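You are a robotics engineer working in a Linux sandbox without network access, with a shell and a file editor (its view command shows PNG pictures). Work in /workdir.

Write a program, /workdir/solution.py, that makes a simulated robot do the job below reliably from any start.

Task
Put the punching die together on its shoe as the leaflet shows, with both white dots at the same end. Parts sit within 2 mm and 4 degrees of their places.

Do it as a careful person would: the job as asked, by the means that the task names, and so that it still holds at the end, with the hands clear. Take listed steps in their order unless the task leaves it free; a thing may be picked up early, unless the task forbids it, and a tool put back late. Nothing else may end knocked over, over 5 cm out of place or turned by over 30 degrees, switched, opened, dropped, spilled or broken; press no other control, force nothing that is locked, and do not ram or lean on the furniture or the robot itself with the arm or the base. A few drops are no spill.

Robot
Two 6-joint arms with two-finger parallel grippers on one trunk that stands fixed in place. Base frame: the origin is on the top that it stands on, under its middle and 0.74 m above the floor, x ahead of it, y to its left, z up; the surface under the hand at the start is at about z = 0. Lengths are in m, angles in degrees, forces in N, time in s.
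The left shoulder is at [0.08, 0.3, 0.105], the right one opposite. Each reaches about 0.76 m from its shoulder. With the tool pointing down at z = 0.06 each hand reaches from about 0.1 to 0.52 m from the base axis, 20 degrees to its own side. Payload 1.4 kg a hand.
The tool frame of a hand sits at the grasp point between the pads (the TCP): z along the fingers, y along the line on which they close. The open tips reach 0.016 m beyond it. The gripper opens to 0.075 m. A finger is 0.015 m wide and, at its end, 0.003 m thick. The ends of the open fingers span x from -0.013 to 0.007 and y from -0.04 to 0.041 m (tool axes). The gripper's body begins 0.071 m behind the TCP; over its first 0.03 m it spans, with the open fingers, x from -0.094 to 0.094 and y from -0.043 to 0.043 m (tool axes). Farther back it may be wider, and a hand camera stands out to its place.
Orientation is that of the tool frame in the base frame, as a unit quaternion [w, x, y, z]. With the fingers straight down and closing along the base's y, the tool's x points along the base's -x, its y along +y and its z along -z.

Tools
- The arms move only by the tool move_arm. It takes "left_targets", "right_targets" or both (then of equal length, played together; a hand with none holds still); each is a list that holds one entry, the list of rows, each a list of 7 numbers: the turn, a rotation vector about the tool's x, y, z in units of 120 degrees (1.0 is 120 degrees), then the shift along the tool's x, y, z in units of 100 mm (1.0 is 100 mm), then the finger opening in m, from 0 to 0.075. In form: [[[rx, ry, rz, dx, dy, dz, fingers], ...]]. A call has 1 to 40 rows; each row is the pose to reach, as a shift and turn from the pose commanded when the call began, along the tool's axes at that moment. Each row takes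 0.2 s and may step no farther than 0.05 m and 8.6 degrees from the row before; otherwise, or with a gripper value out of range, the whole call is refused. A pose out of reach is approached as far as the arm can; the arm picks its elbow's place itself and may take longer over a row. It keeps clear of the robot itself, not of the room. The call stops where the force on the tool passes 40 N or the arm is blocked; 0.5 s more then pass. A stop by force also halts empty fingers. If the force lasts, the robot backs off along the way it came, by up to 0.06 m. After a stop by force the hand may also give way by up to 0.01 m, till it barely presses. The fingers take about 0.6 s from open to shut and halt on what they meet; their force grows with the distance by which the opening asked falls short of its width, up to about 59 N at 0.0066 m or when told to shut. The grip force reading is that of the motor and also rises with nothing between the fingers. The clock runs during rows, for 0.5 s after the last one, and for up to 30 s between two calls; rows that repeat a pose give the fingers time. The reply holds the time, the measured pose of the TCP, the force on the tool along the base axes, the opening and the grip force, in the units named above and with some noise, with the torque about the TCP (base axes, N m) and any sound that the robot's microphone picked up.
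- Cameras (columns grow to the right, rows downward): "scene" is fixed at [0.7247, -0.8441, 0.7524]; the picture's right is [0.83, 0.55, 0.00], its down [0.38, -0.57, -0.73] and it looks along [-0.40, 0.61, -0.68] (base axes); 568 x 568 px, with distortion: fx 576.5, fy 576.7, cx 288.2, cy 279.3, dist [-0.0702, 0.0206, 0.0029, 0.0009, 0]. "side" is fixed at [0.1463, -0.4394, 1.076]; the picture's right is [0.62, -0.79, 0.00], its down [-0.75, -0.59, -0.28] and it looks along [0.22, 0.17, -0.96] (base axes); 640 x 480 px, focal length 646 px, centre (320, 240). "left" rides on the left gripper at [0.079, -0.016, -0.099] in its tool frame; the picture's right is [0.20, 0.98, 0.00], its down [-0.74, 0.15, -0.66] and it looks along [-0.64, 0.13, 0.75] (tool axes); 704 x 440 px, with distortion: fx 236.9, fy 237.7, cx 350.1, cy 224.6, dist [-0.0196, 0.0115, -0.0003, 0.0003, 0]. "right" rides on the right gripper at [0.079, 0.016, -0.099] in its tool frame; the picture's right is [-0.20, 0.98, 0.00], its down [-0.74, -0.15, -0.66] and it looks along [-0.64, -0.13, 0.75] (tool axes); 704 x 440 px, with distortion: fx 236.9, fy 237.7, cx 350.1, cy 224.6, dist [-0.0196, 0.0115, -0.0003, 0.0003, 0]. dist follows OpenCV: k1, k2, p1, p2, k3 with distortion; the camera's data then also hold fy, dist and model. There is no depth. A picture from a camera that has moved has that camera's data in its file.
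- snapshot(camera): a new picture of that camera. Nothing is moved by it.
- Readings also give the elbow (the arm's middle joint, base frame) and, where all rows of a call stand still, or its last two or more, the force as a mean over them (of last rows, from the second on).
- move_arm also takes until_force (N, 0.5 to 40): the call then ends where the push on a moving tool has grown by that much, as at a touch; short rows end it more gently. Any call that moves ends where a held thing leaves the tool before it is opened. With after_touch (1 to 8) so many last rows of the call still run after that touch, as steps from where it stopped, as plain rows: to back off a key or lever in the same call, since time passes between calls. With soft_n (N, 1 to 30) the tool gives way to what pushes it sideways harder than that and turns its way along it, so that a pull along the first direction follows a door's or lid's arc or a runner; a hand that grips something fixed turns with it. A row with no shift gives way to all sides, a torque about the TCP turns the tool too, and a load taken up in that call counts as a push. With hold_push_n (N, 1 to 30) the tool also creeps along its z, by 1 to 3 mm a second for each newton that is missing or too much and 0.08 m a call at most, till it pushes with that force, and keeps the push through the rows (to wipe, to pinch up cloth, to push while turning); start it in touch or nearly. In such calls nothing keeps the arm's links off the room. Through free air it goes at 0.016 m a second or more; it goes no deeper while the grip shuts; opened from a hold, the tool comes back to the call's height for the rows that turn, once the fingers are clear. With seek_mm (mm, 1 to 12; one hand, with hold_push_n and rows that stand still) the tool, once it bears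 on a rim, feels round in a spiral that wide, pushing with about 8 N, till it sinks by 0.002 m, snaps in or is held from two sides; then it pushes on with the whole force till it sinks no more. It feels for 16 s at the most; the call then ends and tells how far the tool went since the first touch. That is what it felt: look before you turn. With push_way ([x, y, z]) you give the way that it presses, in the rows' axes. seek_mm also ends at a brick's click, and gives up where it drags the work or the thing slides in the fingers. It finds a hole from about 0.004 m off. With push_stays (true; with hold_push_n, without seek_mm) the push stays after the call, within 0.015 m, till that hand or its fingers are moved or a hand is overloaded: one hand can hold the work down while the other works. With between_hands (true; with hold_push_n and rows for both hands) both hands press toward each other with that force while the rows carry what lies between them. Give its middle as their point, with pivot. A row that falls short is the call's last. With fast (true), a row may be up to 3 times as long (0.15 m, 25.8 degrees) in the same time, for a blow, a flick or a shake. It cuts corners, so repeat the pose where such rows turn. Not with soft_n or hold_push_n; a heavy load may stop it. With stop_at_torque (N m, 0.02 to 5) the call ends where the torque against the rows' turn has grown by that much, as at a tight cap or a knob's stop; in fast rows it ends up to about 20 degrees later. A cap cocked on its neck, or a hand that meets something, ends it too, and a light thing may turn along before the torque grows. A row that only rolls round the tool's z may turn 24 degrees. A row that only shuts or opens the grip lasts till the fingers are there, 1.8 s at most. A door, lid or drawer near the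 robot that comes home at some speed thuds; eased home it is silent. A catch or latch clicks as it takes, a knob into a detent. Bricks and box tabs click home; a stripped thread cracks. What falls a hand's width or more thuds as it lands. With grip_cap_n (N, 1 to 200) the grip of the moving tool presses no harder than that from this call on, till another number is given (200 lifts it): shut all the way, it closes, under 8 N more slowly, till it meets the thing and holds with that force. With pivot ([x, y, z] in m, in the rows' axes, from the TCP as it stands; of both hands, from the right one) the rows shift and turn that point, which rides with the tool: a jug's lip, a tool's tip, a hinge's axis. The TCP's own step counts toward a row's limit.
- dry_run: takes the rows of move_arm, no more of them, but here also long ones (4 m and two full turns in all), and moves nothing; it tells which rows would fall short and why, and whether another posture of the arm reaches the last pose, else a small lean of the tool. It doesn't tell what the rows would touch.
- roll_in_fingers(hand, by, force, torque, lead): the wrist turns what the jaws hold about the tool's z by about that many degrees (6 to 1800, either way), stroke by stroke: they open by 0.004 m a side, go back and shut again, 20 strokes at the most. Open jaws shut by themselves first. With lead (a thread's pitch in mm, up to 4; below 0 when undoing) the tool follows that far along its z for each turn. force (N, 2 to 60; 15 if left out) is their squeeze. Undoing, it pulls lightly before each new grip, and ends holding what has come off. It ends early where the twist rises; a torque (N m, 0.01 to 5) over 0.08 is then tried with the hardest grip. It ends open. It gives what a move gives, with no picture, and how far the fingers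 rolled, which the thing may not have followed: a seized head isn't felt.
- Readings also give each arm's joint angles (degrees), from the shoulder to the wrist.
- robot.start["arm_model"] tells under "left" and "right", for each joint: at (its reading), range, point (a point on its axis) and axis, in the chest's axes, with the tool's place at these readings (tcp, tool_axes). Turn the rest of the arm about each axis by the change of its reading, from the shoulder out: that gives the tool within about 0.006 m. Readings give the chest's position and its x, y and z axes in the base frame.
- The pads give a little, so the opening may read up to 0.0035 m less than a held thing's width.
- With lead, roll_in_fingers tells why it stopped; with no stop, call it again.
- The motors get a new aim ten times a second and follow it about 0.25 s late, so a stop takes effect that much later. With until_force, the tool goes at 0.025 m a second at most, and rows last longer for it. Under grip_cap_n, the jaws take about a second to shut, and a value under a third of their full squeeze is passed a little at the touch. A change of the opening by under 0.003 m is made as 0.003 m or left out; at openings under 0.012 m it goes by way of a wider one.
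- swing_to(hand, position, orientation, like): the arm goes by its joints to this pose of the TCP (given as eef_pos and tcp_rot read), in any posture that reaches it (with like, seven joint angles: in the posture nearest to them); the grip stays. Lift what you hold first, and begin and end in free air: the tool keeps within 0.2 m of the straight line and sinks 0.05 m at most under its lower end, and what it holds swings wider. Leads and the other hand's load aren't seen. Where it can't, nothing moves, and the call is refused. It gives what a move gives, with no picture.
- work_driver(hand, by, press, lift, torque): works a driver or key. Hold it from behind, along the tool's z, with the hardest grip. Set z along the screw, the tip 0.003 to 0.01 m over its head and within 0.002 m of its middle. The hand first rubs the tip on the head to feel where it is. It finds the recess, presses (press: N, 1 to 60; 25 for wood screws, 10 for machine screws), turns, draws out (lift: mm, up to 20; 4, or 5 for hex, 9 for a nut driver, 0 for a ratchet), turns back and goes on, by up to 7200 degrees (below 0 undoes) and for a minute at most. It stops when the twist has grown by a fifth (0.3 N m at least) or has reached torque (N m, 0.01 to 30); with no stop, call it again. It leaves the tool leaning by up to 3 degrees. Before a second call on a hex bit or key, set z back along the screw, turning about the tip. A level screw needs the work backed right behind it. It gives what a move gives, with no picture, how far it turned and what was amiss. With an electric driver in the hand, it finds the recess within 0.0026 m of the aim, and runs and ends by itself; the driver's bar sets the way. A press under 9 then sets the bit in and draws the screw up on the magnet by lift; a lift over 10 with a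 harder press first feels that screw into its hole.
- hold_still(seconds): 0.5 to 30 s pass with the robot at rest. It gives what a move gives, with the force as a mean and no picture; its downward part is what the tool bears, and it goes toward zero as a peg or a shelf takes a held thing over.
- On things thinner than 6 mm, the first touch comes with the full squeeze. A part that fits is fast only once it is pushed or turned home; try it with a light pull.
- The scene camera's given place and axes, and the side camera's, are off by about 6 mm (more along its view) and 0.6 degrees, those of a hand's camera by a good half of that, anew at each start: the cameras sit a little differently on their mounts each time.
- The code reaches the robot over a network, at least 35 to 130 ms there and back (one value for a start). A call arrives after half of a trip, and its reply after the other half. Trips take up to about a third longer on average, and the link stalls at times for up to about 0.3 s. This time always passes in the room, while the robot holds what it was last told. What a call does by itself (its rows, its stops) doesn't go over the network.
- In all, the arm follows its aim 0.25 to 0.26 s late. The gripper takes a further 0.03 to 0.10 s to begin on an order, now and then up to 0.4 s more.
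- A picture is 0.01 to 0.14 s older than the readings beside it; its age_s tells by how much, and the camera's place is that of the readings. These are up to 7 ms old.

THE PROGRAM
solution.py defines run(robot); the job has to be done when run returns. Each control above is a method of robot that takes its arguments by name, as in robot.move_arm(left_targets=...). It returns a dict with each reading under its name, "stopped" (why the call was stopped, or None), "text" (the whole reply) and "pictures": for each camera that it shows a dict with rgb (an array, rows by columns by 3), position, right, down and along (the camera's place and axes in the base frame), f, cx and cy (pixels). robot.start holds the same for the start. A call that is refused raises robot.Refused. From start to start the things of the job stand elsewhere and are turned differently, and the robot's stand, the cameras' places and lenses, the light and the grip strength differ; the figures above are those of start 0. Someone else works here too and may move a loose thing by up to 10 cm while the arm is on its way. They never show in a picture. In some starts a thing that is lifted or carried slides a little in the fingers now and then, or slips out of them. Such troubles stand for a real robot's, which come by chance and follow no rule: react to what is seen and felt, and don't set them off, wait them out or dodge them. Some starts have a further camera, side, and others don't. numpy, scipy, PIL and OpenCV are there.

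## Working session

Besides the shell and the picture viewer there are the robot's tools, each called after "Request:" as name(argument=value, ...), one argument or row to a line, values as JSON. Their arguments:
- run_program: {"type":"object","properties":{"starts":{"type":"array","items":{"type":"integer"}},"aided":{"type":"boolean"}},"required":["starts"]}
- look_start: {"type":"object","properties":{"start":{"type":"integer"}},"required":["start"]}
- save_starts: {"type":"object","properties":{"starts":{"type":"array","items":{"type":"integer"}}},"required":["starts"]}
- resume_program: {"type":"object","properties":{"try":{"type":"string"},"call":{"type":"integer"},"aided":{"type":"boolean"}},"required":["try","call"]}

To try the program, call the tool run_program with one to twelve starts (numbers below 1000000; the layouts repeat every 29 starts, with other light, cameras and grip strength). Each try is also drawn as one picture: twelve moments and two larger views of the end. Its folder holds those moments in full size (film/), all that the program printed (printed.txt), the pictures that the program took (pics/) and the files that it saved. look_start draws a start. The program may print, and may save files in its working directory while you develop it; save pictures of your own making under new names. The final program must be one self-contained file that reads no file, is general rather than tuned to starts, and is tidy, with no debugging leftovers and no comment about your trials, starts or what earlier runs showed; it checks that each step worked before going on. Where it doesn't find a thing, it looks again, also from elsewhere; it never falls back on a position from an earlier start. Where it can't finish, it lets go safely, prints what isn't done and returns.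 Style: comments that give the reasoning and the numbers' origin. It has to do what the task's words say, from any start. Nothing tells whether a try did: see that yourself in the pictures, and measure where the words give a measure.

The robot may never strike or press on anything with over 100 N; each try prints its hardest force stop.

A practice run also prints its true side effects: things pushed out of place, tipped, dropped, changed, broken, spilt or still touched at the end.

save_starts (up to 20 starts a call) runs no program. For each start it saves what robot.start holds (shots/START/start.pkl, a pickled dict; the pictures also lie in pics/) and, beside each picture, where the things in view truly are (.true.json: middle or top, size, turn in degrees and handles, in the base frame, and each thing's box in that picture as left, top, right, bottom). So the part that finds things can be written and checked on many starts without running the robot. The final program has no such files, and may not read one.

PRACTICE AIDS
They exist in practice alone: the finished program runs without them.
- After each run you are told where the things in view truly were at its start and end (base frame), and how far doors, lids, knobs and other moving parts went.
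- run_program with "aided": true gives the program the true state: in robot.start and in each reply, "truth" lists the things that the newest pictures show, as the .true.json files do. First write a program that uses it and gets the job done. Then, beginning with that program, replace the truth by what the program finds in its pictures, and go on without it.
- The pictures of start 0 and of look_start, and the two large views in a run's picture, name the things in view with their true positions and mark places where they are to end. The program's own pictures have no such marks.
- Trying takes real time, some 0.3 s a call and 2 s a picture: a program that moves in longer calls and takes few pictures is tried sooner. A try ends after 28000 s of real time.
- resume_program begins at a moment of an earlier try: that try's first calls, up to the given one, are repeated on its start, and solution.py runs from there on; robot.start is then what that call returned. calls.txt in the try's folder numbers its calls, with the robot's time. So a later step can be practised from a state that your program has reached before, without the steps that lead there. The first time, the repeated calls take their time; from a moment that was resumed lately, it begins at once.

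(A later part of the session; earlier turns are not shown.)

```bash
cd /workdir && sed -n 545,700p runs/037_start435/trace.txt | cut -c1-230
```

```text
367   held off (tool axes) [0.1 -0.1 0.0] [0.3 -0.0 0.5]
368  glide z34.1 rtz [0.2 0.8 1.1] turn [0.3 -0.1 -0.2] eq [-0.1 -0.1 -0.1 0.1 -0.3 0.2] Fz -3
368 DROP large punch
370 TROUBLE the held thing left the tool (test) | width 0.0 tool [393 -290 91]
371  look grain 0 links 325 own [0.00 0.00 0.00] [0.0 0.0 0.0]
374  travel right [-11 -0 106 66 -6 -24] err [-0.2 -0.6 1.2] bias [0.2 -0.1 0.1 -0.2 0.2 0.1]
376  look grain 862 links 268 own [0.11 -0.04 0.02] [-0.4 -0.2 0.1]
377  travel right [12 -1 106 66 3 29] err [0.4 0.4 0.2] bias [0.1 0.0 0.0 -0.1 0.1 0.0]
378  look grain 845 links 241 own [0.03 0.02 0.04] [-0.2 0.1 -0.1]
378   fit best 0 of 18 large punch sup 0.52 n 13 x [-0.0 0.0 2.0] [4.0 2.2 0.0] -0.01 doubt [0.00 0.00 2.74] [1.08 1.71 0.00]
378   fit best 4 of 18 large punch sup 0.68 n 83 x [0.0 -0.0 5.0] [0.3 3.3 -0.0] -0.15 doubt [0.00 0.00 0.77] [0.21 0.20 0.00]
378   fit best 9 of 18 large punch sup 0.43 n 24 x [-0.0 0.0 0.9] [9.6 2.6 0.0] -0.02 doubt [0.00 0.00 4.31] [0.75 0.38 0.00]
378   fit best 9 of 18 large punch sup 0.38 n 43 x [-0.0 -0.0 0.7] [-8.5 3.4 -0.0] -0.05 doubt [0.00 0.00 0.93] [0.83 0.27 0.00]
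378   fit best 9 of 18 large punch sup 0.26 n 30 x [0.0 -0.0 -4.1] [-5.8 -5.8 -0.0] -0.01 doubt [0.00 0.00 1.03] [1.14 0.53 0.00]
378   fit best 5 of 18 large punch sup 0.31 n 21 x [-0.0 -0.0 13.6] [20.7 0.1 0.0] -0.09 doubt [0.00 0.00 2.92] [2.00 1.41 0.00]
378   fit best 12 of 18 large punch sup 0.55 n 24 x [-0.0 0.0 -0.5] [8.5 -0.3 0.0] -0.07 doubt [0.00 0.00 3.88] [1.45 0.87 0.00]
378   fit best 7 of 18 large punch sup 0.57 n 19 x [-0.0 0.0 -2.2] [16.7 4.1 0.0] -0.05 doubt [0.00 0.00 5.39] [0.94 0.59 0.00]
378   fit best 2 of 18 large punch sup 0.27 n 93 x [-0.0 0.0 2.6] [-5.5 8.1 -0.0] -0.03 doubt [0.00 0.00 0.99] [0.23 0.24 0.00]
378   fit best 5 of 18 large punch sup 0.37 n 40 x [-0.0 0.0 -1.1] [0.5 7.1 0.0] 0.05 doubt [0.00 0.00 2.73] [0.67 0.40 0.00]
378   fit best 9 of 18 large punch sup 0.27 n 31 x [0.0 -0.0 -5.3] [-3.4 -4.7 -0.0] -0.01 doubt [0.00 0.00 1.30] [0.77 0.62 0.00]
378   fit best 7 of 18 large punch sup 0.25 n 46 x [-0.0 -0.0 1.8] [-1.6 -5.4 0.0] 0.01 doubt [0.00 0.00 1.69] [1.32 1.10 0.00]
378   fit best 0 of 1 large punch sup 0.65 n 16 x [0.0 0.1 0.0] [0.1 -0.1 -1.7] -0.01 doubt [0.49 0.48 0.00] [0.53 0.59 0.56]
378   note search large punch [0.40 -0.29] 0.39L[391 -256 10] 0.17L[492 -107 34] 0.15U[473 -115 23] t 771
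378 CHECKPOINT
378 PLAN large punch 25 at [0.394 -0.278] right cost 12.4 pitch 45 drop 0  t 771
380  travel right [35 32 94 72 30 -55] err [0.1 0.2 0.2] bias [0.1 0.0 0.0 -0.1 0.1 0.0]
381  look grain 794 links 81 own [-0.17 -0.04 0.27] [0.1 0.6 1.0]
381   fit loose large punch sup 0.52 n 125 x [0.0 0.0 0.2] [0.0 -0.3 -0.0] -0.14 doubt [0.00 0.00 0.32] [0.12 0.17 0.62]
382  down  z36.5 rtz [0.3 -0.3 -0.7] turn [-0.0 -0.2 0.2] eq [0.0 -0.1 0.4 -0.5 0.2 -0.1] Fz 2
383  glide z17.7 rtz [-0.3 4.1 7.2] turn [1.2 -0.0 0.1] eq [0.3 -1.3 -0.5 1.1 -1.0 -0.1] Fz 28
384 STOPPED stopped in row 3 (right hand): the force on the tool passed its limit at 44 N (the readings are from after the stop); the commanded pose is now the me
384 KEY stops so far 1, the hardest at 44 N
384 KEY stopped in row 3 (right hand) the force on the tool passed its limit at 44 N (the readings are from after the stop); the commanded pose is now the measured one
385 KEY stops so far 1, the hardest at 44 N
385   note aim afresh [ 0.08 -0.2  -0.02 -0.01 -0.02  0.02]
385 TROUBLE stopped in row 3 (right hand): the force on the tool passed its limit at 44 N (the readings are from after the stop); the commanded pose is now the measured one | width 37.8 tool [386 -219 35]
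386  look grain 0 links 81 own [0.00 0.00 0.00] [0.0 0.0 0.0]
387 KEY stops so far 1, the hardest at 44 N
387  glide z46.6 rtz [-1.7 0.5 -1.3] turn [-0.1 0.6 0.1] eq [0.1 0.1 0.2 0.2 -0.2 -0.1] Fz -1
387 CHECKPOINT
387 PLAN large punch 25 at [0.395 -0.278] right cost 16.5 pitch 45 drop 0  t 782
388 KEY stops so far 1, the hardest at 44 N
388  travel right [35 32 94 72 31 -55] err [1.3 0.8 0.0] bias [-0.0 -0.0 0.0 0.0 0.2 0.0]
389  look grain 819 links 73 own [-0.23 0.10 -0.03] [0.1 0.8 1.1]
389   fit loose large punch sup 0.53 n 125 x [0.0 0.0 -0.1] [0.0 -0.4 -0.0] -0.12 doubt [0.00 0.00 0.32] [0.12 0.17 0.63]
390 KEY stops so far 1, the hardest at 44 N
390  down  z36.5 rtz [0.6 -0.0 -0.1] turn [-0.0 -0.1 0.1] eq [-0.0 0.0 -0.0 -0.1 0.1 -0.1] Fz 2
391 KEY stops so far 1, the hardest at 44 N
391  glide z17.7 rtz [-0.6 3.8 6.9] turn [1.1 0.2 0.2] eq [0.3 -1.2 -0.5 1.2 -1.0 -0.2] Fz 28
392 STOPPED stopped in row 4 (right hand): the force on the tool passed its limit at 42 N (the readings are from after the stop); the commanded pose is now the me
392 KEY stops so far 2, the hardest at 44 N
392 KEY stopped in row 4 (right hand) the force on the tool passed its limit at 42 N (the readings are from after the stop); the commanded pose is now the measured one
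393 KEY stops so far 2, the hardest at 44 N
393   note aim afresh [ 0.08 -0.09 -0.22  0.32 -0.01 -0.01]
393 TROUBLE stopped in row 4 (right hand): the force on the tool passed its limit at 42 N (the readings are from after the stop); the commanded pose is now the measured one | width 37.8 tool [386 -220 35]
394  look grain 0 links 73 own [0.00 0.00 0.00] [0.0 0.0 0.0]
395 KEY stops so far 2, the hardest at 44 N
395  glide z46.6 rtz [-0.3 0.4 -1.0] turn [0.2 0.3 0.2] eq [0.0 -0.0 0.2 -0.2 -0.2 -0.3] Fz -0
395 CHECKPOINT
395 PLAN relay drag large punch [0.391 -0.256] right cost 3.8 pitch 5 roll -0 skew 0 [0 0] turn 0
396 KEY stops so far 2, the hardest at 44 N
397 KEY stops so far 2, the hardest at 44 N
397  travel right [-4 18 102 62 -6 81] err [0.5 0.3 -0.2] bias [-0.0 0.0 -0.1 0.1 0.1 0.0]
398  look grain 820 links 129 own [-0.13 0.04 -0.04] [-0.2 0.7 0.6]
398   fit loose large punch sup 0.58 n 134 x [0.0 0.0 0.4] [-0.4 0.4 -0.5] -0.26 doubt [0.00 0.00 0.28] [0.09 0.22 0.57]
399 KEY stops so far 2, the hardest at 44 N
399  down  z29.9 rtz [-0.3 -0.3 -1.3] turn [-0.2 0.1 0.1] eq [0.0 0.2 0.1 -0.1 0.2 -0.0] Fz 1
400 KEY stops so far 2, the hardest at 44 N
400  glide z11.4 rtz [-0.1 -0.3 -1.2] turn [-0.1 0.1 -0.1] eq [-0.0 0.1 0.1 -0.1 0.1 0.1] Fz 0
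401 KEY stops so far 2, the hardest at 44 N
401  push  z6.4 rtz [0.5 -0.3 -0.3] turn [-0.1 -0.1 -0.2] eq [-0.0 -0.0 0.1 -0.2 0.1 0.2] Fz 2
402  look grain 821 links 113 own [-0.23 -0.07 0.05] [-0.1 0.4 0.8]
402   fit loose large punch sup 0.47 n 162 x [0.0 0.0 -1.0] [0.0 0.5 0.7] -0.01 doubt [0.00 0.00 0.29] [0.08 0.24 0.46]
403 KEY stops so far 2, the hardest at 44 N
403  push  z6.4 rtz [-1.5 -0.6 0.6] turn [-0.2 -0.0 0.2] eq [-0.1 -0.3 0.2 0.1 0.2 -0.2] Fz -1
404 KEY stops so far 2, the hardest at 44 N
404   note width 12.3 of 24.0
405  look grain 0 links 113 own [0.00 0.00 0.00] [0.0 0.0 0.0]
406 KEY stops so far 2, the hardest at 44 N
407 KEY stops so far 2, the hardest at 44 N
408 KEY stops so far 2, the hardest at 44 N
408  glide z42.9 rtz [-0.3 0.2 2.4] turn [0.1 -0.1 0.0] eq [-0.0 -0.2 -0.2 0.4 -0.1 -0.1] Fz -0
409 KEY stops so far 2, the hardest at 44 N
410 KEY stops so far 2, the hardest at 44 N
410  travel right [-5 -1 106 67 -6 -24] err [-1.0 -1.4 -0.2] bias [0.0 -0.0 -0.0 -0.0 -0.1 0.1]
411 KEY stops so far 2, the hardest at 44 N
412  look grain 858 links 238 own [0.02 0.08 -0.05] [0.5 0.2 -0.1]
413 KEY stops so far 2, the hardest at 44 N
413  travel right [18 -2 107 66 3 29] err [0.1 1.1 0.7] bias [-0.0 0.0 -0.0 -0.0 -0.1 -0.0]
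414  look grain 847 links 251 own [0.03 -0.03 0.08] [-0.6 0.3 -0.0]
414   fit best 3 of 18 large punch sup 0.46 n 18 x [0.0 0.0 1.3] [8.6 -3.7 0.0] -0.01 doubt [0.00 0.00 5.05] [0.58 1.02 0.00]
414   fit best 9 of 18 large punch sup 0.68 n 26 x [-0.0 0.0 3.9] [2.4 5.5 -0.0] -0.03 doubt [0.00 0.00 4.11] [0.54 0.32 0.00]
414   fit best 6 of 18 large punch sup 0.44 n 17 x [0.0 0.0 -2.1] [-0.2 -10.6 0.0] -0.00 doubt [0.00 0.00 5.33] [1.05 1.89 0.00]
414   fit best 3 of 18 large punch sup 0.36 n 29 x [-0.0 0.0 12.3] [15.3 -4.7 0.0] -0.09 doubt [0.00 0.00 3.51] [1.59 0.97 0.00]
414   fit best 12 of 18 large punch sup 0.36 n 20 x [-0.0 -0.0 1.2] [-4.1 12.2 -0.0] 0.01 doubt [0.00 0.00 5.05] [0.99 0.71 0.00]
414   fit best 15 of 18 large punch sup 0.23 n 71 x [-0.0 -0.0 -7.8] [-20.3 9.5 -0.0] 0.08 doubt [0.00 0.00 1.39] [0.75 0.93 0.00]
414   fit best 13 of 18 large punch sup 0.47 n 32 x [0.0 -0.0 -5.0] [15.2 -6.7 0.0] -0.04 doubt [0.00 0.00 3.49] [1.40 0.58 0.00]
414   fit best 17 of 18 large punch sup 0.66 n 22 x [-0.0 0.0 3.2] [10.5 10.0 0.0] -0.04 doubt [0.00 0.00 0.99] [1.50 0.61 0.00]
414   fit best 12 of 18 large punch sup 0.21 n 97 x [0.0 -0.0 0.4] [-2.2 -6.7 0.0] -0.02 doubt [0.00 0.00 1.06] [0.29 0.30 0.00]
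414   fit best 4 of 18 large punch sup 0.37 n 32 x [-0.0 0.0 13.3] [16.7 -0.7 0.0] -0.12 doubt [0.00 0.00 3.19] [1.41 0.80 0.00]
414   fit best 12 of 18 large punch sup 0.39 n 21 x [-0.0 -0.0 1.8] [-1.9 11.8 -0.0] -0.00 doubt [0.00 0.00 5.14] [0.89 0.69 0.00]
414   fit best 10 of 18 large punch sup 0.45 n 12 x [0.0 0.0 0.7] [20.0 0.7 0.0] -0.02 doubt [0.00 0.00 5.76] [1.12 1.48 0.00]
414   fit best 0 of 1 large punch sup 0.47 n 31 x [0.1 0.1 0.0] [0.1 -0.1 -1.1] 0.05 doubt [0.47 0.47 0.00] [0.52 0.51 0.57]
414   fit best 0 of 10 large punch sup 0.47 n 31 x [0.1 0.1 0.0] [0.1 -0.1 -1.1] 0.05 doubt [0.47 0.47 0.00] [0.52 0.51 0.57]
414   fit best 0 of 1 large punch sup 0.54 n 26 x [0.1 0.2 0.0] [0.3 -0.1 -1.4] 0.01 doubt [0.48 0.47 0.00] [0.49 0.58 0.51]
414   fit best 3 of 10 large punch sup 0.56 n 33 x [0.1 0.2 0.0] [0.4 -0.2 -4.9] 0.05 doubt [0.48 0.47 0.00] [0.46 0.58 0.49]
414   note search large punch [0.39 -0.26] 0.37U[559 -209 68] 0.27L[400 -220 10] 0.26U[560 -209 60] t 829
414 CHECKPOINT
415 KEY stops so far 2, the hardest at 44 N
415  travel right [10 44 40 71 -3 1] err [-1.2 0.0 0.2] bias [-0.0 0.2 -0.3 0.1 -0.1 -0.0]
416  look grain 837 links 277 own [-0.15 0.10 -0.10] [1.1 0.2 -0.3]
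416   fit assembly shoe sup 0.62 n 515 x [0.1 -0.1 -0.1] [0.7 0.3 -0.6] 0.10 doubt [0.06 0.07 0.08] [0.09 0.10 0.11]
416   fit best 0 of 1 large punch sup 0.39 n 64 x [0.3 0.1 0.0] [0.1 -0.5 -1.1] 0.16 doubt [0.46 0.45 0.00] [0.43 0.49 0.80]
416   fit best 0 of 10 large punch sup 0.39 n 64 x [0.3 0.1 0.0] [0.1 -0.5 -1.1] 0.16 doubt [0.46 0.45 0.00] [0.43 0.49 0.80]
416   note proud -1.1 lean 0.3 support 0.39
416   fit earlier red spring sup 0.79 n 36 x [-0.2 -0.1 -0.0] [-0.3 0.5 0.0] -0.15 doubt [0.96 0.56 0.00] [0.21 0.59 0.50]
416   fit earlier yellow spring sup 0.78 n 35 x [-0.0 0.3 0.0] [0.6 0.0 0.0] -0.18 doubt [0.83 0.78 0.00] [0.44 0.49 0.50]
416   fit earlier small punch sup 0.67 n 55 x [0.1 0.0 -0.0] [0.0 0.1 -0.0] -0.08 doubt [0.75 0.66 0.00] [0.47 0.52 0.44]
416 TROUBLE the large punch is not where it was | width 32.4 tool [555 -207 145]
417  look grain 0 links 277 own [0.00 0.00 0.00] [0.0 0.0 0.0]
418 KEY stops so far 2, the hardest at 44 N
418  travel right [2 41 50 81 -5 -19] err [-0.8 -0.3 -1.4] bias [-0.0 0.1 -0.3 -0.0 -0.0 -0.0]
419 KEY stops so far 2, the hardest at 44 N
420  look grain 851 links 177 own [0.03 0.02 -0.01] [0.5 -0.1 -0.1]
421 KEY stops so far 2, the hardest at 44 N
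421  travel right [19 25 66 65 8 25] err [0.0 1.1 -1.1] bias [-0.0 0.1 -0.3 0.0 0.0 -0.1]
422  look grain 765 links 251 own [0.01 -0.01 0.06] [-0.1 -0.2 0.2]
422   fit best 2 of 18 large punch sup 0.71 n 7 x [0.0 -0.0 -2.1] [-9.4 -0.4 -0.0] -0.02 doubt [0.00 0.00 5.65] [1.11 1.62 0.00]
422   fit best 11 of 18 large punch sup 0.34 n 36 x [0.0 -0.0 -4.5] [7.4 -9.4 0.0] 0.03 doubt [0.00 0.00 1.64] [0.66 0.96 0.00]
422   fit best 1 of 18 large punch sup 0.58 n 10 x [0.0 -0.0 -2.8] [-9.5 -0.0 -0.0] -0.02 doubt [0.00 0.00 5.22] [0.54 0.70 0.00]
422   fit best 5 of 18 large punch sup 0.24 n 63 x [0.0 -0.0 3.7] [-4.6 4.3 -0.0] 0.00 doubt [0.00 0.00 1.98] [0.29 0.30 0.00]
422   fit best 14 of 18 large punch sup 0.44 n 17 x [0.0 -0.0 -2.6] [-8.1 3.5 -0.0] -0.01 doubt [0.00 0.00 5.21] [0.52 1.15 0.00]
422   fit best 5 of 18 large punch sup 0.91 n 8 x [-0.0 -0.0 1.7] [-2.2 -0.2 -0.0] -0.00 doubt [0.00 0.00 3.35] [1.80 4.98 0.00]
422   fit best 3 of 18 large punch sup 0.45 n 25 x [0.0 -0.0 -1.1] [0.1 9.2 -0.0] 0.01 doubt [0.00 0.00 3.41] [1.64 1.03 0.00]
422   fit best 11 of 18 large punch sup 0.41 n 40 x [0.0 -0.0 -1.3] [-0.7 -13.0 0.0] 0.05 doubt [0.00 0.00 2.51] [0.90 0.75 0.00]
422   fit best 0 of 18 large punch sup 0.27 n 73 x [0.0 -0.0 -3.8] [7.4 -2.5 0.0] 0.08 doubt [0.00 0.00 1.19] [0.26 0.47 0.00]
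422   fit best 5 of 18 large punch sup 0.25 n 60 x [0.0 -0.0 4.7] [-5.4 4.4 -0.0] -0.01 doubt [0.00 0.00 1.77] [0.29 0.25 0.00]
422   fit best 14 of 18 large punch sup 0.47 n 13 x [0.0 -0.0 -2.2] [-9.0 3.4 -0.0] -0.02 doubt [0.00 0.00 5.28] [0.53 1.29 0.00]
422   fit best 5 of 18 large punch sup 0.91 n 9 x [-0.0 -0.0 2.0] [-3.0 -0.4 -0.0] -0.01 doubt [0.00 0.00 2.96] [1.60 4.97 0.00]
422   fit best 0 of 1 large punch sup 0.59 n 45 x [0.2 0.1 -0.0] [0.1 -0.4 -1.6] 0.06 doubt [0.44 0.48 0.00] [0.54 0.41 0.58]
422   fit best 0 of 1 large punch sup 0.59 n 41 x [0.3 0.0 0.0] [0.1 -0.3 -1.6] 0.10 doubt [0.46 0.44 0.00] [0.37 0.58 0.52]
422   fit best 0 of 10 large punch sup 0.59 n 41 x [0.3 0.0 0.0] [0.1 -0.3 -1.6] 0.10 doubt [0.46 0.44 0.00] [0.37 0.58 0.52]
422   note search large punch [0.56 -0.21] 0.46U[560 -209 60] 0.46U[560 -209 60] 0.18U[590 -210 47] t 848
422 CHECKPOINT
423 KEY stops so far 2, the hardest at 44 N
423  travel right [9 44 39 71 -3 1] err [1.4 -1.0 1.9] bias [0.0 -0.1 0.2 -0.2 0.1 -0.0]
424  look grain 833 links 293 own [-0.20 0.09 -0.08] [0.8 0.3 -0.2]
424   fit assembly shoe sup 0.63 n 495 x [0.1 -0.2 -0.1] [0.1 0.1 -0.7] 0.13 doubt [0.06 0.07 0.08] [0.09 0.10 0.12]
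424   fit best 0 of 1 large punch sup 0.44 n 63 x [0.2 0.2 0.0] [0.3 -0.5 -1.4] 0.08 doubt [0.46 0.45 0.00] [0.42 0.48 0.77]
424   fit best 0 of 10 large punch sup 0.44 n 63 x [0.2 0.2 0.0] [0.3 -0.5 -1.4] 0.08 doubt [0.46 0.45 0.00] [0.42 0.48 0.77]
424   note proud -1.4 lean 0.3 support 0.44
424   fit earlier red spring sup 0.83 n 36 x [-0.2 -0.1 0.0] [-0.3 0.5 0.0] -0.12 doubt [0.96 0.55 0.00] [0.18 0.58 0.50]
424   fit earlier yellow spring sup 0.80 n 35 x [-0.3 0.1 0.0] [0.8 -0.0 -0.0] -0.22 doubt [0.85 0.78 0.00] [0.42 0.49 0.49]
424   fit earlier small punch sup 0.63 n 55 x [0.0 0.2 -0.0] [-0.1 0.1 -0.1] -0.11 doubt [0.74 0.67 0.00] [0.47 0.52 0.45]
424 CHECKPOINT
424 PLAN top plate 0 at [0.413 -0.519] right cost 4.3 pitch 30 drop 0  t 854
```

```bash
cd /workdir && cat dev/lk2.py | head -50; python3 dev/lk2.py 435:381 435:386 435:414 435:424 big; echo done
```

```text
from lk import *
# usage: lk2.py RUN:n RUN:n .. [plain] [big]
a=[x.split(':') for x in sys.argv[1:] if ':' in x];h=(150,130) if 'big' in sys.argv else (110,95);z=1.5 if 'big' in sys.argv else 2
ims=[draw(*get(r if '_' in r else glob.glob('/workdir/runs/*_start'+r)[-1].split('/')[-1],int(n))[:2],zoom=z,half=h,edges='plain' not in sys.argv) for r,n in a]
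k=3
if len(ims)>k: ims+=[ims[0]*0]*(-len(ims)%k)
cv2.imwrite('/workdir/v/a.png',np.vstack([np.hstack(ims[i:i+k]) for i in range(0,len(ims),k)])[...,::-1])
done
```

```bash
cd /workdir && cat src/30_parts.py src/60_fit.py
```

```text
# ---------------------------------------------------------------------------
# The parts. Sizes are as measured in close pictures. A part's frame lies in
# the middle of its foot; on the plates x runs away from the white dot.
# ---------------------------------------------------------------------------

class Kind:
    """A shape: solids, and rims (diameter, z, x, y) of the bores and dots on top of them.

    The weight (N) is that of so much steel, or as the wrist's sag under it tells.
    """

    def __init__(self, name, solids, rims=(), weight=0.5):
        self.name, self.solids, self.weight = name, solids, weight
        self.rims = [circle(d / 2 * MM, *np.multiply(place, MM)) for d, *place in rims]
        self.points = np.vstack([solid.points for solid in solids])
        self.height = self.points[:, 2].max()
        self.radius = norm(self.points[:, :2]).max()
        self.size = norm(self.points).max()
        self.round = all(isinstance(solid, Cylinder) for solid in solids)
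        self.squat = self.round and self.height < 3 * self.radius  # tilted by 30 degrees, it falls back on its foot
        self.slender = self.round and not self.squat

    @property
    def lying(self):
        """A round part's pose when it has fallen over along x; a punch lies on its tip and its head."""
        head, shank = self.solids[0], self.solids[-1]
        slope = np.arctan2(head.r - shank.r, head.z0)
        return shift(-self.height / 2, 0, shank.r * np.cos(slope)) @ spin(1, np.pi / 2 - slope)


def rod(diameter, z0, z1, bevel=0.0):
    return Cylinder(diameter * MM, z0 * MM, z1 * MM, bevel * MM)


def slab(length, width, thickness):
    return Box(length * MM, width * MM, 0, thickness * MM)


SHOE = Kind("shoe", [slab(196, 90, 24)],
            [(16.2, 24, -74, 0), (16.2, 24, 74, 0), (22.2, 24, -25, 0), (28.2, 24, 25, 0), (8, 24, -50, -28.6)])
STRIPPER = Kind("stripper plate", [slab(180, 36, 11)],
                [(16.5, 11, -74, 0), (16.5, 11, 74, 0), (21, 11, -25, 0), (27, 11, 25, 0), (8, 11, -50, -11)], 4.8)
TOP_PLATE = Kind("top plate", [slab(184, 44, 18), rod(20, 18, 45.5)], [(16.7, 18, -74, 0), (16.7, 18, 74, 0)], 3.7)
PILLAR = Kind("pillar", [Shaft(15.9 * MM, 112 * MM)], weight=1.7)
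COLLAR = Kind("collar", [rod(28, 0, 14, 0.8)], [(17, 13.5)])
SMALL_BUTTON = Kind("small button", [rod(21.8, 0, 28, 1)], [(8.6, 27)])
LARGE_BUTTON = Kind("large button", [rod(27.6, 0, 28, 1)], [(13.7, 27)])
RED_SPRING = Kind("red spring", [rod(20, 0, 28, 0.5)], [(9.8, 28)])
YELLOW_SPRING = Kind("yellow spring", [rod(26, 0, 28, 0.5)], [(14.7, 28)])
SMALL_PUNCH = Kind("small punch", [rod(18, 36, 46), rod(8, 0, 36)])
LARGE_PUNCH = Kind("large punch", [rod(24, 36, 46), rod(13, 0, 36)])
RACK = Kind("rack", [slab(222, 48, 25)], [(17, 25, -85, 0), (17, 25, -28.3, 0), (9.5, 25, 28.3, 0), (14.5, 25, 85, 0)])
# The leaflet leans back by 30 degrees on an easel; its face looks along -y.
LEAFLET_FACE = np.array([(-210, -96, 0), (210, -96, 0), (210, 54, 265), (-210, 54, 265)]) * MM
LEAFLET = Kind("leaflet", [Solid(np.vstack([LEAFLET_FACE, LEAFLET_FACE + [0, MM, 0]]))])
EASEL = Kind("easel", [Solid(np.vstack([LEAFLET_FACE, LEAFLET_FACE[:2] * [1, -1, 1]]))])
DOTS = {SHOE: SHOE.rims[-1].mean(0), STRIPPER: STRIPPER.rims[-1].mean(0)}


class Thing:
    def __init__(self, kind, pose):
        self.kind, self.pose = kind, pose
        self.doubted = 0  # how often it has been looked for and found where it was thought to be
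        self.missed = []  # the hand and the pitch of each grasp that has failed since it was last held

    @property
    def middle(self):
        return apply(self.pose, self.kind.height / 2 * UP)

    @property
    def fallen(self):
        return lean_of(self.pose) > 45 * DEG

    @property
    def ground(self):
        """A level frame on the bench under its middle."""
        return shift(self.middle * [1, 1, 0])

    @property
    def directed(self):
        """Whether it matters how it is turned on the bench."""
        return self.fallen or not self.kind.round

    def distance(self, points):
        local = apply(inverse(self.pose), points)
        return np.min([solid.distance(local) for solid in self.kind.solids], 0)

    def hides(self, eye, points, grow):
        back = inverse(self.pose)
        eye, points = apply(back, eye), apply(back, points)
        return np.any([solid.hides(eye, points, grow) for solid in self.kind.solids], 0)


# ---------------------------------------------------------------------------
# The gripper, in its tool frame, as measured in pictures of it (mm).
# ---------------------------------------------------------------------------

OPEN = 0.075
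# A finger's corners: x, distance outward from its pad, z.
FINGER = np.array([(7, 0, 16), (7, 3, 16), (-3, 0, 16), (-3, 3, 16), (7, 8, -8), (-26, 0, -8), (7, 26, -48),
                   (-62, 0, -50), (-62, 26, -50), (7, 0, -68), (7, 26, -68), (-62, 0, -68), (-62, 26, -68)]) * MM
FINGERTIP = np.array([6, 1.5, 15.5]) * MM
GRIPPER_BODY = Box(0.086, 0.09, -0.115, -0.062, x=-0.044)


def on_both_fingers(points, opening):
    points = np.atleast_2d(points) + [0, opening / 2, 0]
    return points, points * [1, -1, 1]


@functools.lru_cache(maxsize=None)
def gripper_shape(opening):
    return Kind("gripper", [GRIPPER_BODY] + [Solid(corners) for corners in on_both_fingers(FINGER, opening)])


# ---------------------------------------------------------------------------
# Measuring a thing's pose by laying its model's edges on those in pictures.
# ---------------------------------------------------------------------------

LIGHT = ((np.arange(256) / 255) ** GAMMA).astype(np.float32)
# Brightness and two colour differences; these count extra, since the wood's grain hardly shows in them.
CHANNELS = np.array([[0.33, 0.34, 0.33], [1.2, -1.2, 0], [0, 1, -1]], np.float32).T
EDGE_STEP = 2.0  # pixels between the points at which an edge is looked for
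FAINT_EDGE = 3.0  # grey levels per pixel: about the strongest of the wood's grain


def spaced_along(starts, ends, step):
    """Evenly spaced points on a chain of straight pieces, with their directions."""
    lengths = norm(ends - starts)
    before = np.r_[0, np.cumsum(lengths)]
    at = np.arange(step / 2, before[-1], step)
    piece = np.searchsorted(before, at) - 1
    along = unit(ends - starts)[piece]
    return starts[piece] + along * (at - before[piece])[:, None], along


def visible_edges(thing, picture, others):
    """Points and directions of the thing's edges that nothing known hides from the picture."""
    eye = apply(inverse(thing.pose), picture.eye)
    pixel = norm(eye - [0, 0, thing.kind.height / 2]) / picture.focal[0]
    step = max(EDGE_STEP * pixel, thing.kind.radius / 30)
    chains = [solid.edges(eye) for solid in thing.kind.solids]
    chains += [(rim, np.roll(rim, -1, 0)) for rim in thing.kind.rims if eye[2] > rim[0, 2]]
    pieces = [spaced_along(*chain, step) for chain in chains]
    owner = np.concatenate([np.full(len(piece[0]), i) for i, piece in enumerate(pieces)])
    points, along = map(np.vstack, zip(*pieces))
    seen = np.ones(len(points), bool)
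    for i, solid in enumerate(thing.kind.solids):
        seen &= (owner == i) | ~solid.hides(eye, points, -0.1 * MM - 1.2 * MM * (owner.max() >= len(thing.kind.solids)))
    points, along = apply(thing.pose, points[seen]), along[seen] @ thing.pose[:3, :3].T
    seen = picture.inside(picture.project(points), 6)
    # An edge within a pixel or two of something in front of it cannot be told from that thing's.
    seen &= ~picture.gripper.hides(picture.eye, points, 0.8 * MM)
    nearer = points + unit(picture.eye - points) * 3 * pixel
    for other in others:
        offset = other.pose[:3, 3] - picture.eye
        aside = norm(np.cross(offset, unit(thing.pose[:3, 3] - picture.eye)))
        if other is not thing and aside < other.kind.size + thing.kind.size:
            seen &= ~other.hides(picture.eye, nearer, pixel)
    for shoe in (other for other in others if other.kind is SHOE and thing.kind is PILLAR):
        # A hole behind a pillar's faint foot would be taken for it, and so would its own shadow.
        rays = points - picture.eye
        behind = points + rays * (SHOE.height - points[:, 2:]) / np.minimum(rays[:, 2:], -MM)
        holes = apply(shoe.pose, np.mean(SHOE.rims[:2], 1))
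        seen &= (cdist(behind, holes).min(1) > 11 * MM) & (shoe.distance(points) > 10 * MM)
    return points[seen], along[seen]


def edge_frames(picture, points, along):
    pixels = picture.project(points)
    way = unit(picture.project(points + along * 1e-4) - pixels)
    return pixels, way, way[:, ::-1] * [1, -1]


def nearest_edges(picture, points, along, reach):
    """For each point the picture's edge beside it: pixel, normal and strength.

    Blur acts on the light itself, so the edge is placed in linear light and not in grey levels.
    """
    pixels, way, normal = edge_frames(picture, points, along)
    offsets = np.arange(-reach - 2, reach + 2.01, 0.5)
    grid = (pixels[:, None, None] + normal[:, None, None] * offsets[:, None, None]
            + way[:, None, None] * np.array([-1, 0, 1])[:, None])
    light = picture.sample(cv2.LUT(picture.rgb, LIGHT), grid.reshape(len(points), -1, 2))
    light = light.reshape(len(points), -1, 3, 3).mean(2)
    grey_per_light = 255 / GAMMA * (light.mean(1, keepdims=True) + 0.003) ** (1 / GAMMA - 1)
    slope = norm(gaussian_filter1d((light * grey_per_light) @ CHANNELS, 1.2, axis=1, order=1)) * 2
    peak = np.zeros(slope.shape, bool)
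    peak[:, 4:-4] = (slope[:, 4:-4] >= slope[:, 3:-5]) & (slope[:, 4:-4] > slope[:, 5:-3])
    best = np.clip(np.argmax(slope * peak * np.exp(-(offsets / reach) ** 2), 1), 1, len(offsets) - 2)
    before, top, after = (slope[np.arange(len(points)), best + i] for i in (-1, 0, 1))
    found = offsets[best] + np.clip(0.25 * (before - after) / np.minimum(before - 2 * top + after, -1e-6), -0.5, 0.5)
    return pixels + normal * found[:, None], normal, top * peak[np.arange(len(points)), best]


def agreement(picture, pixels, way):
    """For each set of pixels, how nearly the picture's slopes run across edges that lie that way."""
    smooth = cv2.GaussianBlur(picture.rgb.astype(np.float32) @ CHANNELS, (0, 0), 0.8)
    by_x, by_y = (picture.sample(cv2.Sobel(smooth, -1, *order, scale=1 / 8), pixels) for order in ((1, 0), (0, 1)))
    cosine, sine = way.astype(np.float32).T[..., None]
    across, lengthwise = norm(by_x * sine - by_y * cosine), norm(by_x * cosine + by_y * sine)
    return ((across - lengthwise) / (across + lengthwise + 5)).mean(1)


def best_shift(picture, points, along, reach):
    """The shift in whole pixels at which the edges agree best with the picture."""
    pixels, way, _ = edge_frames(picture, *(a[::1 + len(points) // 150] for a in (points, along)))
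    shifts = np.array(list(itertools.product(range(-reach, reach + 1), repeat=2)))
    return shifts[agreement(picture, pixels + shifts[:, None], way).argmax()]


def best_move(thing, moves, picture, others):
    """The thing's pose after that one of many small moves with which its edges agree best with the picture."""
    points, along = visible_edges(thing, picture, others)
    if not len(points):
        return thing.pose
    points, along = (a[::1 + len(points) // 150] for a in (points, along))
    return moves[agreement(picture, picture.project(apply(moves, points)), edge_frames(picture, points, along)[1]).argmax()] @ thing.pose


class Fit:
    """Moves things as one rigid body until their edges lie on those in the pictures.

    spread tells how far the body may be off: turns, then shifts, in the axes of the anchor.
    With search (pixels) the first picture is searched that far before the fine steps.
    With an earlier picture of a held thing, only the change since then counts: the camera rides
    on the gripper, so whatever misleads the fit in both pictures drops out.
    Afterwards: move (to be applied to the poses), support (the share of the visible edges
    that the pictures bear out), count (of edge points) and doubt (what is left of spread).
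    """

    def __init__(self, things, pictures, spread, others=(), anchor=None, search=0, reaches=(4, 2.5, 1.5), earlier=None):
        self.anchor = things[0].pose if anchor is None else anchor
        self.spread = np.r_[np.maximum(spread, 1e-6), 0.2]  # the last: outlines seem up to 0.2 pixels wider or narrower
        self.x, self.doubt = np.zeros(7), self.spread
        self.support, self.count = 0.0, 0
        for stage, reach in enumerate((search,) * (search > 0) + tuple(reaches)):
            moved = [Thing(thing.kind, self.move @ thing.pose) for thing in things]
            around = moved + [other for other in others if other not in things]
            views = []
            for picture in pictures:
                points, along = map(np.vstack, zip(*(visible_edges(thing, picture, around) for thing in moved)))
                if len(points) < 6:
                    continue
                if search and not stage:
                    pixels, _, normal = edge_frames(picture, points, along)
                    found = pixels + best_shift(picture, points, along, reach), normal, np.full(len(points), 20.0)
                    views = [(picture, apply(inverse(self.move), points), *found, np.zeros(len(points)))]
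                    break
                found = nearest_edges(picture, points, along, reach)
                if earlier:
                    back = earlier.pose @ inverse(self.move @ picture.pose)
                    pixels, _, strength = nearest_edges(earlier, apply(back, points), along @ back[:3, :3].T, reach)
                    found = found[0] - pixels + earlier.project(apply(back, points)), found[1], np.minimum(found[2], strength)
                middle = picture.project(moved[0].middle)
                outward = np.sign(((found[0] - middle) * found[1]).sum(1))
                views.append((picture, apply(inverse(self.move), points), *found, outward))
            if not views:
                self.support, self.count = 0.0, 0
                return
            self.settle(views, max(reach / 4, 0.35))

    @property
    def evidence(self):
        """The number of edge points borne out, beyond those that chance would give."""
        return (self.support - 0.15) * self.count

    @property
    def move(self):
        return self.move_by(self.x)

    def move_by(self, x):
        return self.anchor @ twist(x[:6]) @ inverse(self.anchor)

    def misses(self, views, x):
        move = self.move_by(x)
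        return np.concatenate([((picture.project(apply(move, points)) - pixels) * normal).sum(1) + outward * x[6]
                               for picture, points, pixels, normal, _, outward in views])

    def settle(self, views, tolerance):
        strength = np.concatenate([view[4] for view in views])
        trust = strength ** 2 / (strength ** 2 + (2 * FAINT_EDGE) ** 2)
        misses = self.misses(views, self.x)
        slopes = np.array([self.misses(views, self.x + nudge) - misses for nudge in np.eye(7) * 1e-6]).T * 1e6
        for _ in range(4):
            # Neighbouring points err alike, so each counts as if it were good to 0.7 pixels only.
            weight = trust / (1 + (misses / tolerance) ** 2) / 0.7 ** 2
            matrix = slopes.T @ (slopes * weight[:, None]) + np.diag(self.spread ** -2)
            step = -np.linalg.solve(matrix, slopes.T @ (weight * misses) + self.x / self.spread ** 2)
            self.x, misses = self.x + step, misses + slopes @ step
        self.doubt = np.sqrt(np.diag(np.linalg.inv(matrix)))
        self.support, self.count = np.mean(trust / (1 + (misses / 0.8) ** 4)), len(misses)


def best_fit(thing, poses, picture, spread, others, anchor=None, **how):
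    """Fits the thing from each of these poses; gives the best support and the pose that goes with it."""
    others = [other for other in others if other is not thing]
    fits = [Fit([Thing(thing.kind, pose)], [picture], spread, others, anchor, **how) for pose in poses]
    best = int(np.argmax([fit.support for fit in fits]))
    trace("fit", f"best {best} of {len(fits)}", thing, fits[best])
    return fits[best].support, fits[best].move @ poses[best]


def spread_of(shift_mm, height_mm=0.0, yaw_deg=0.0, lean_deg=0.0):
    return np.r_[lean_deg * DEG, lean_deg * DEG, yaw_deg * DEG, shift_mm * MM, shift_mm * MM, height_mm * MM]
```

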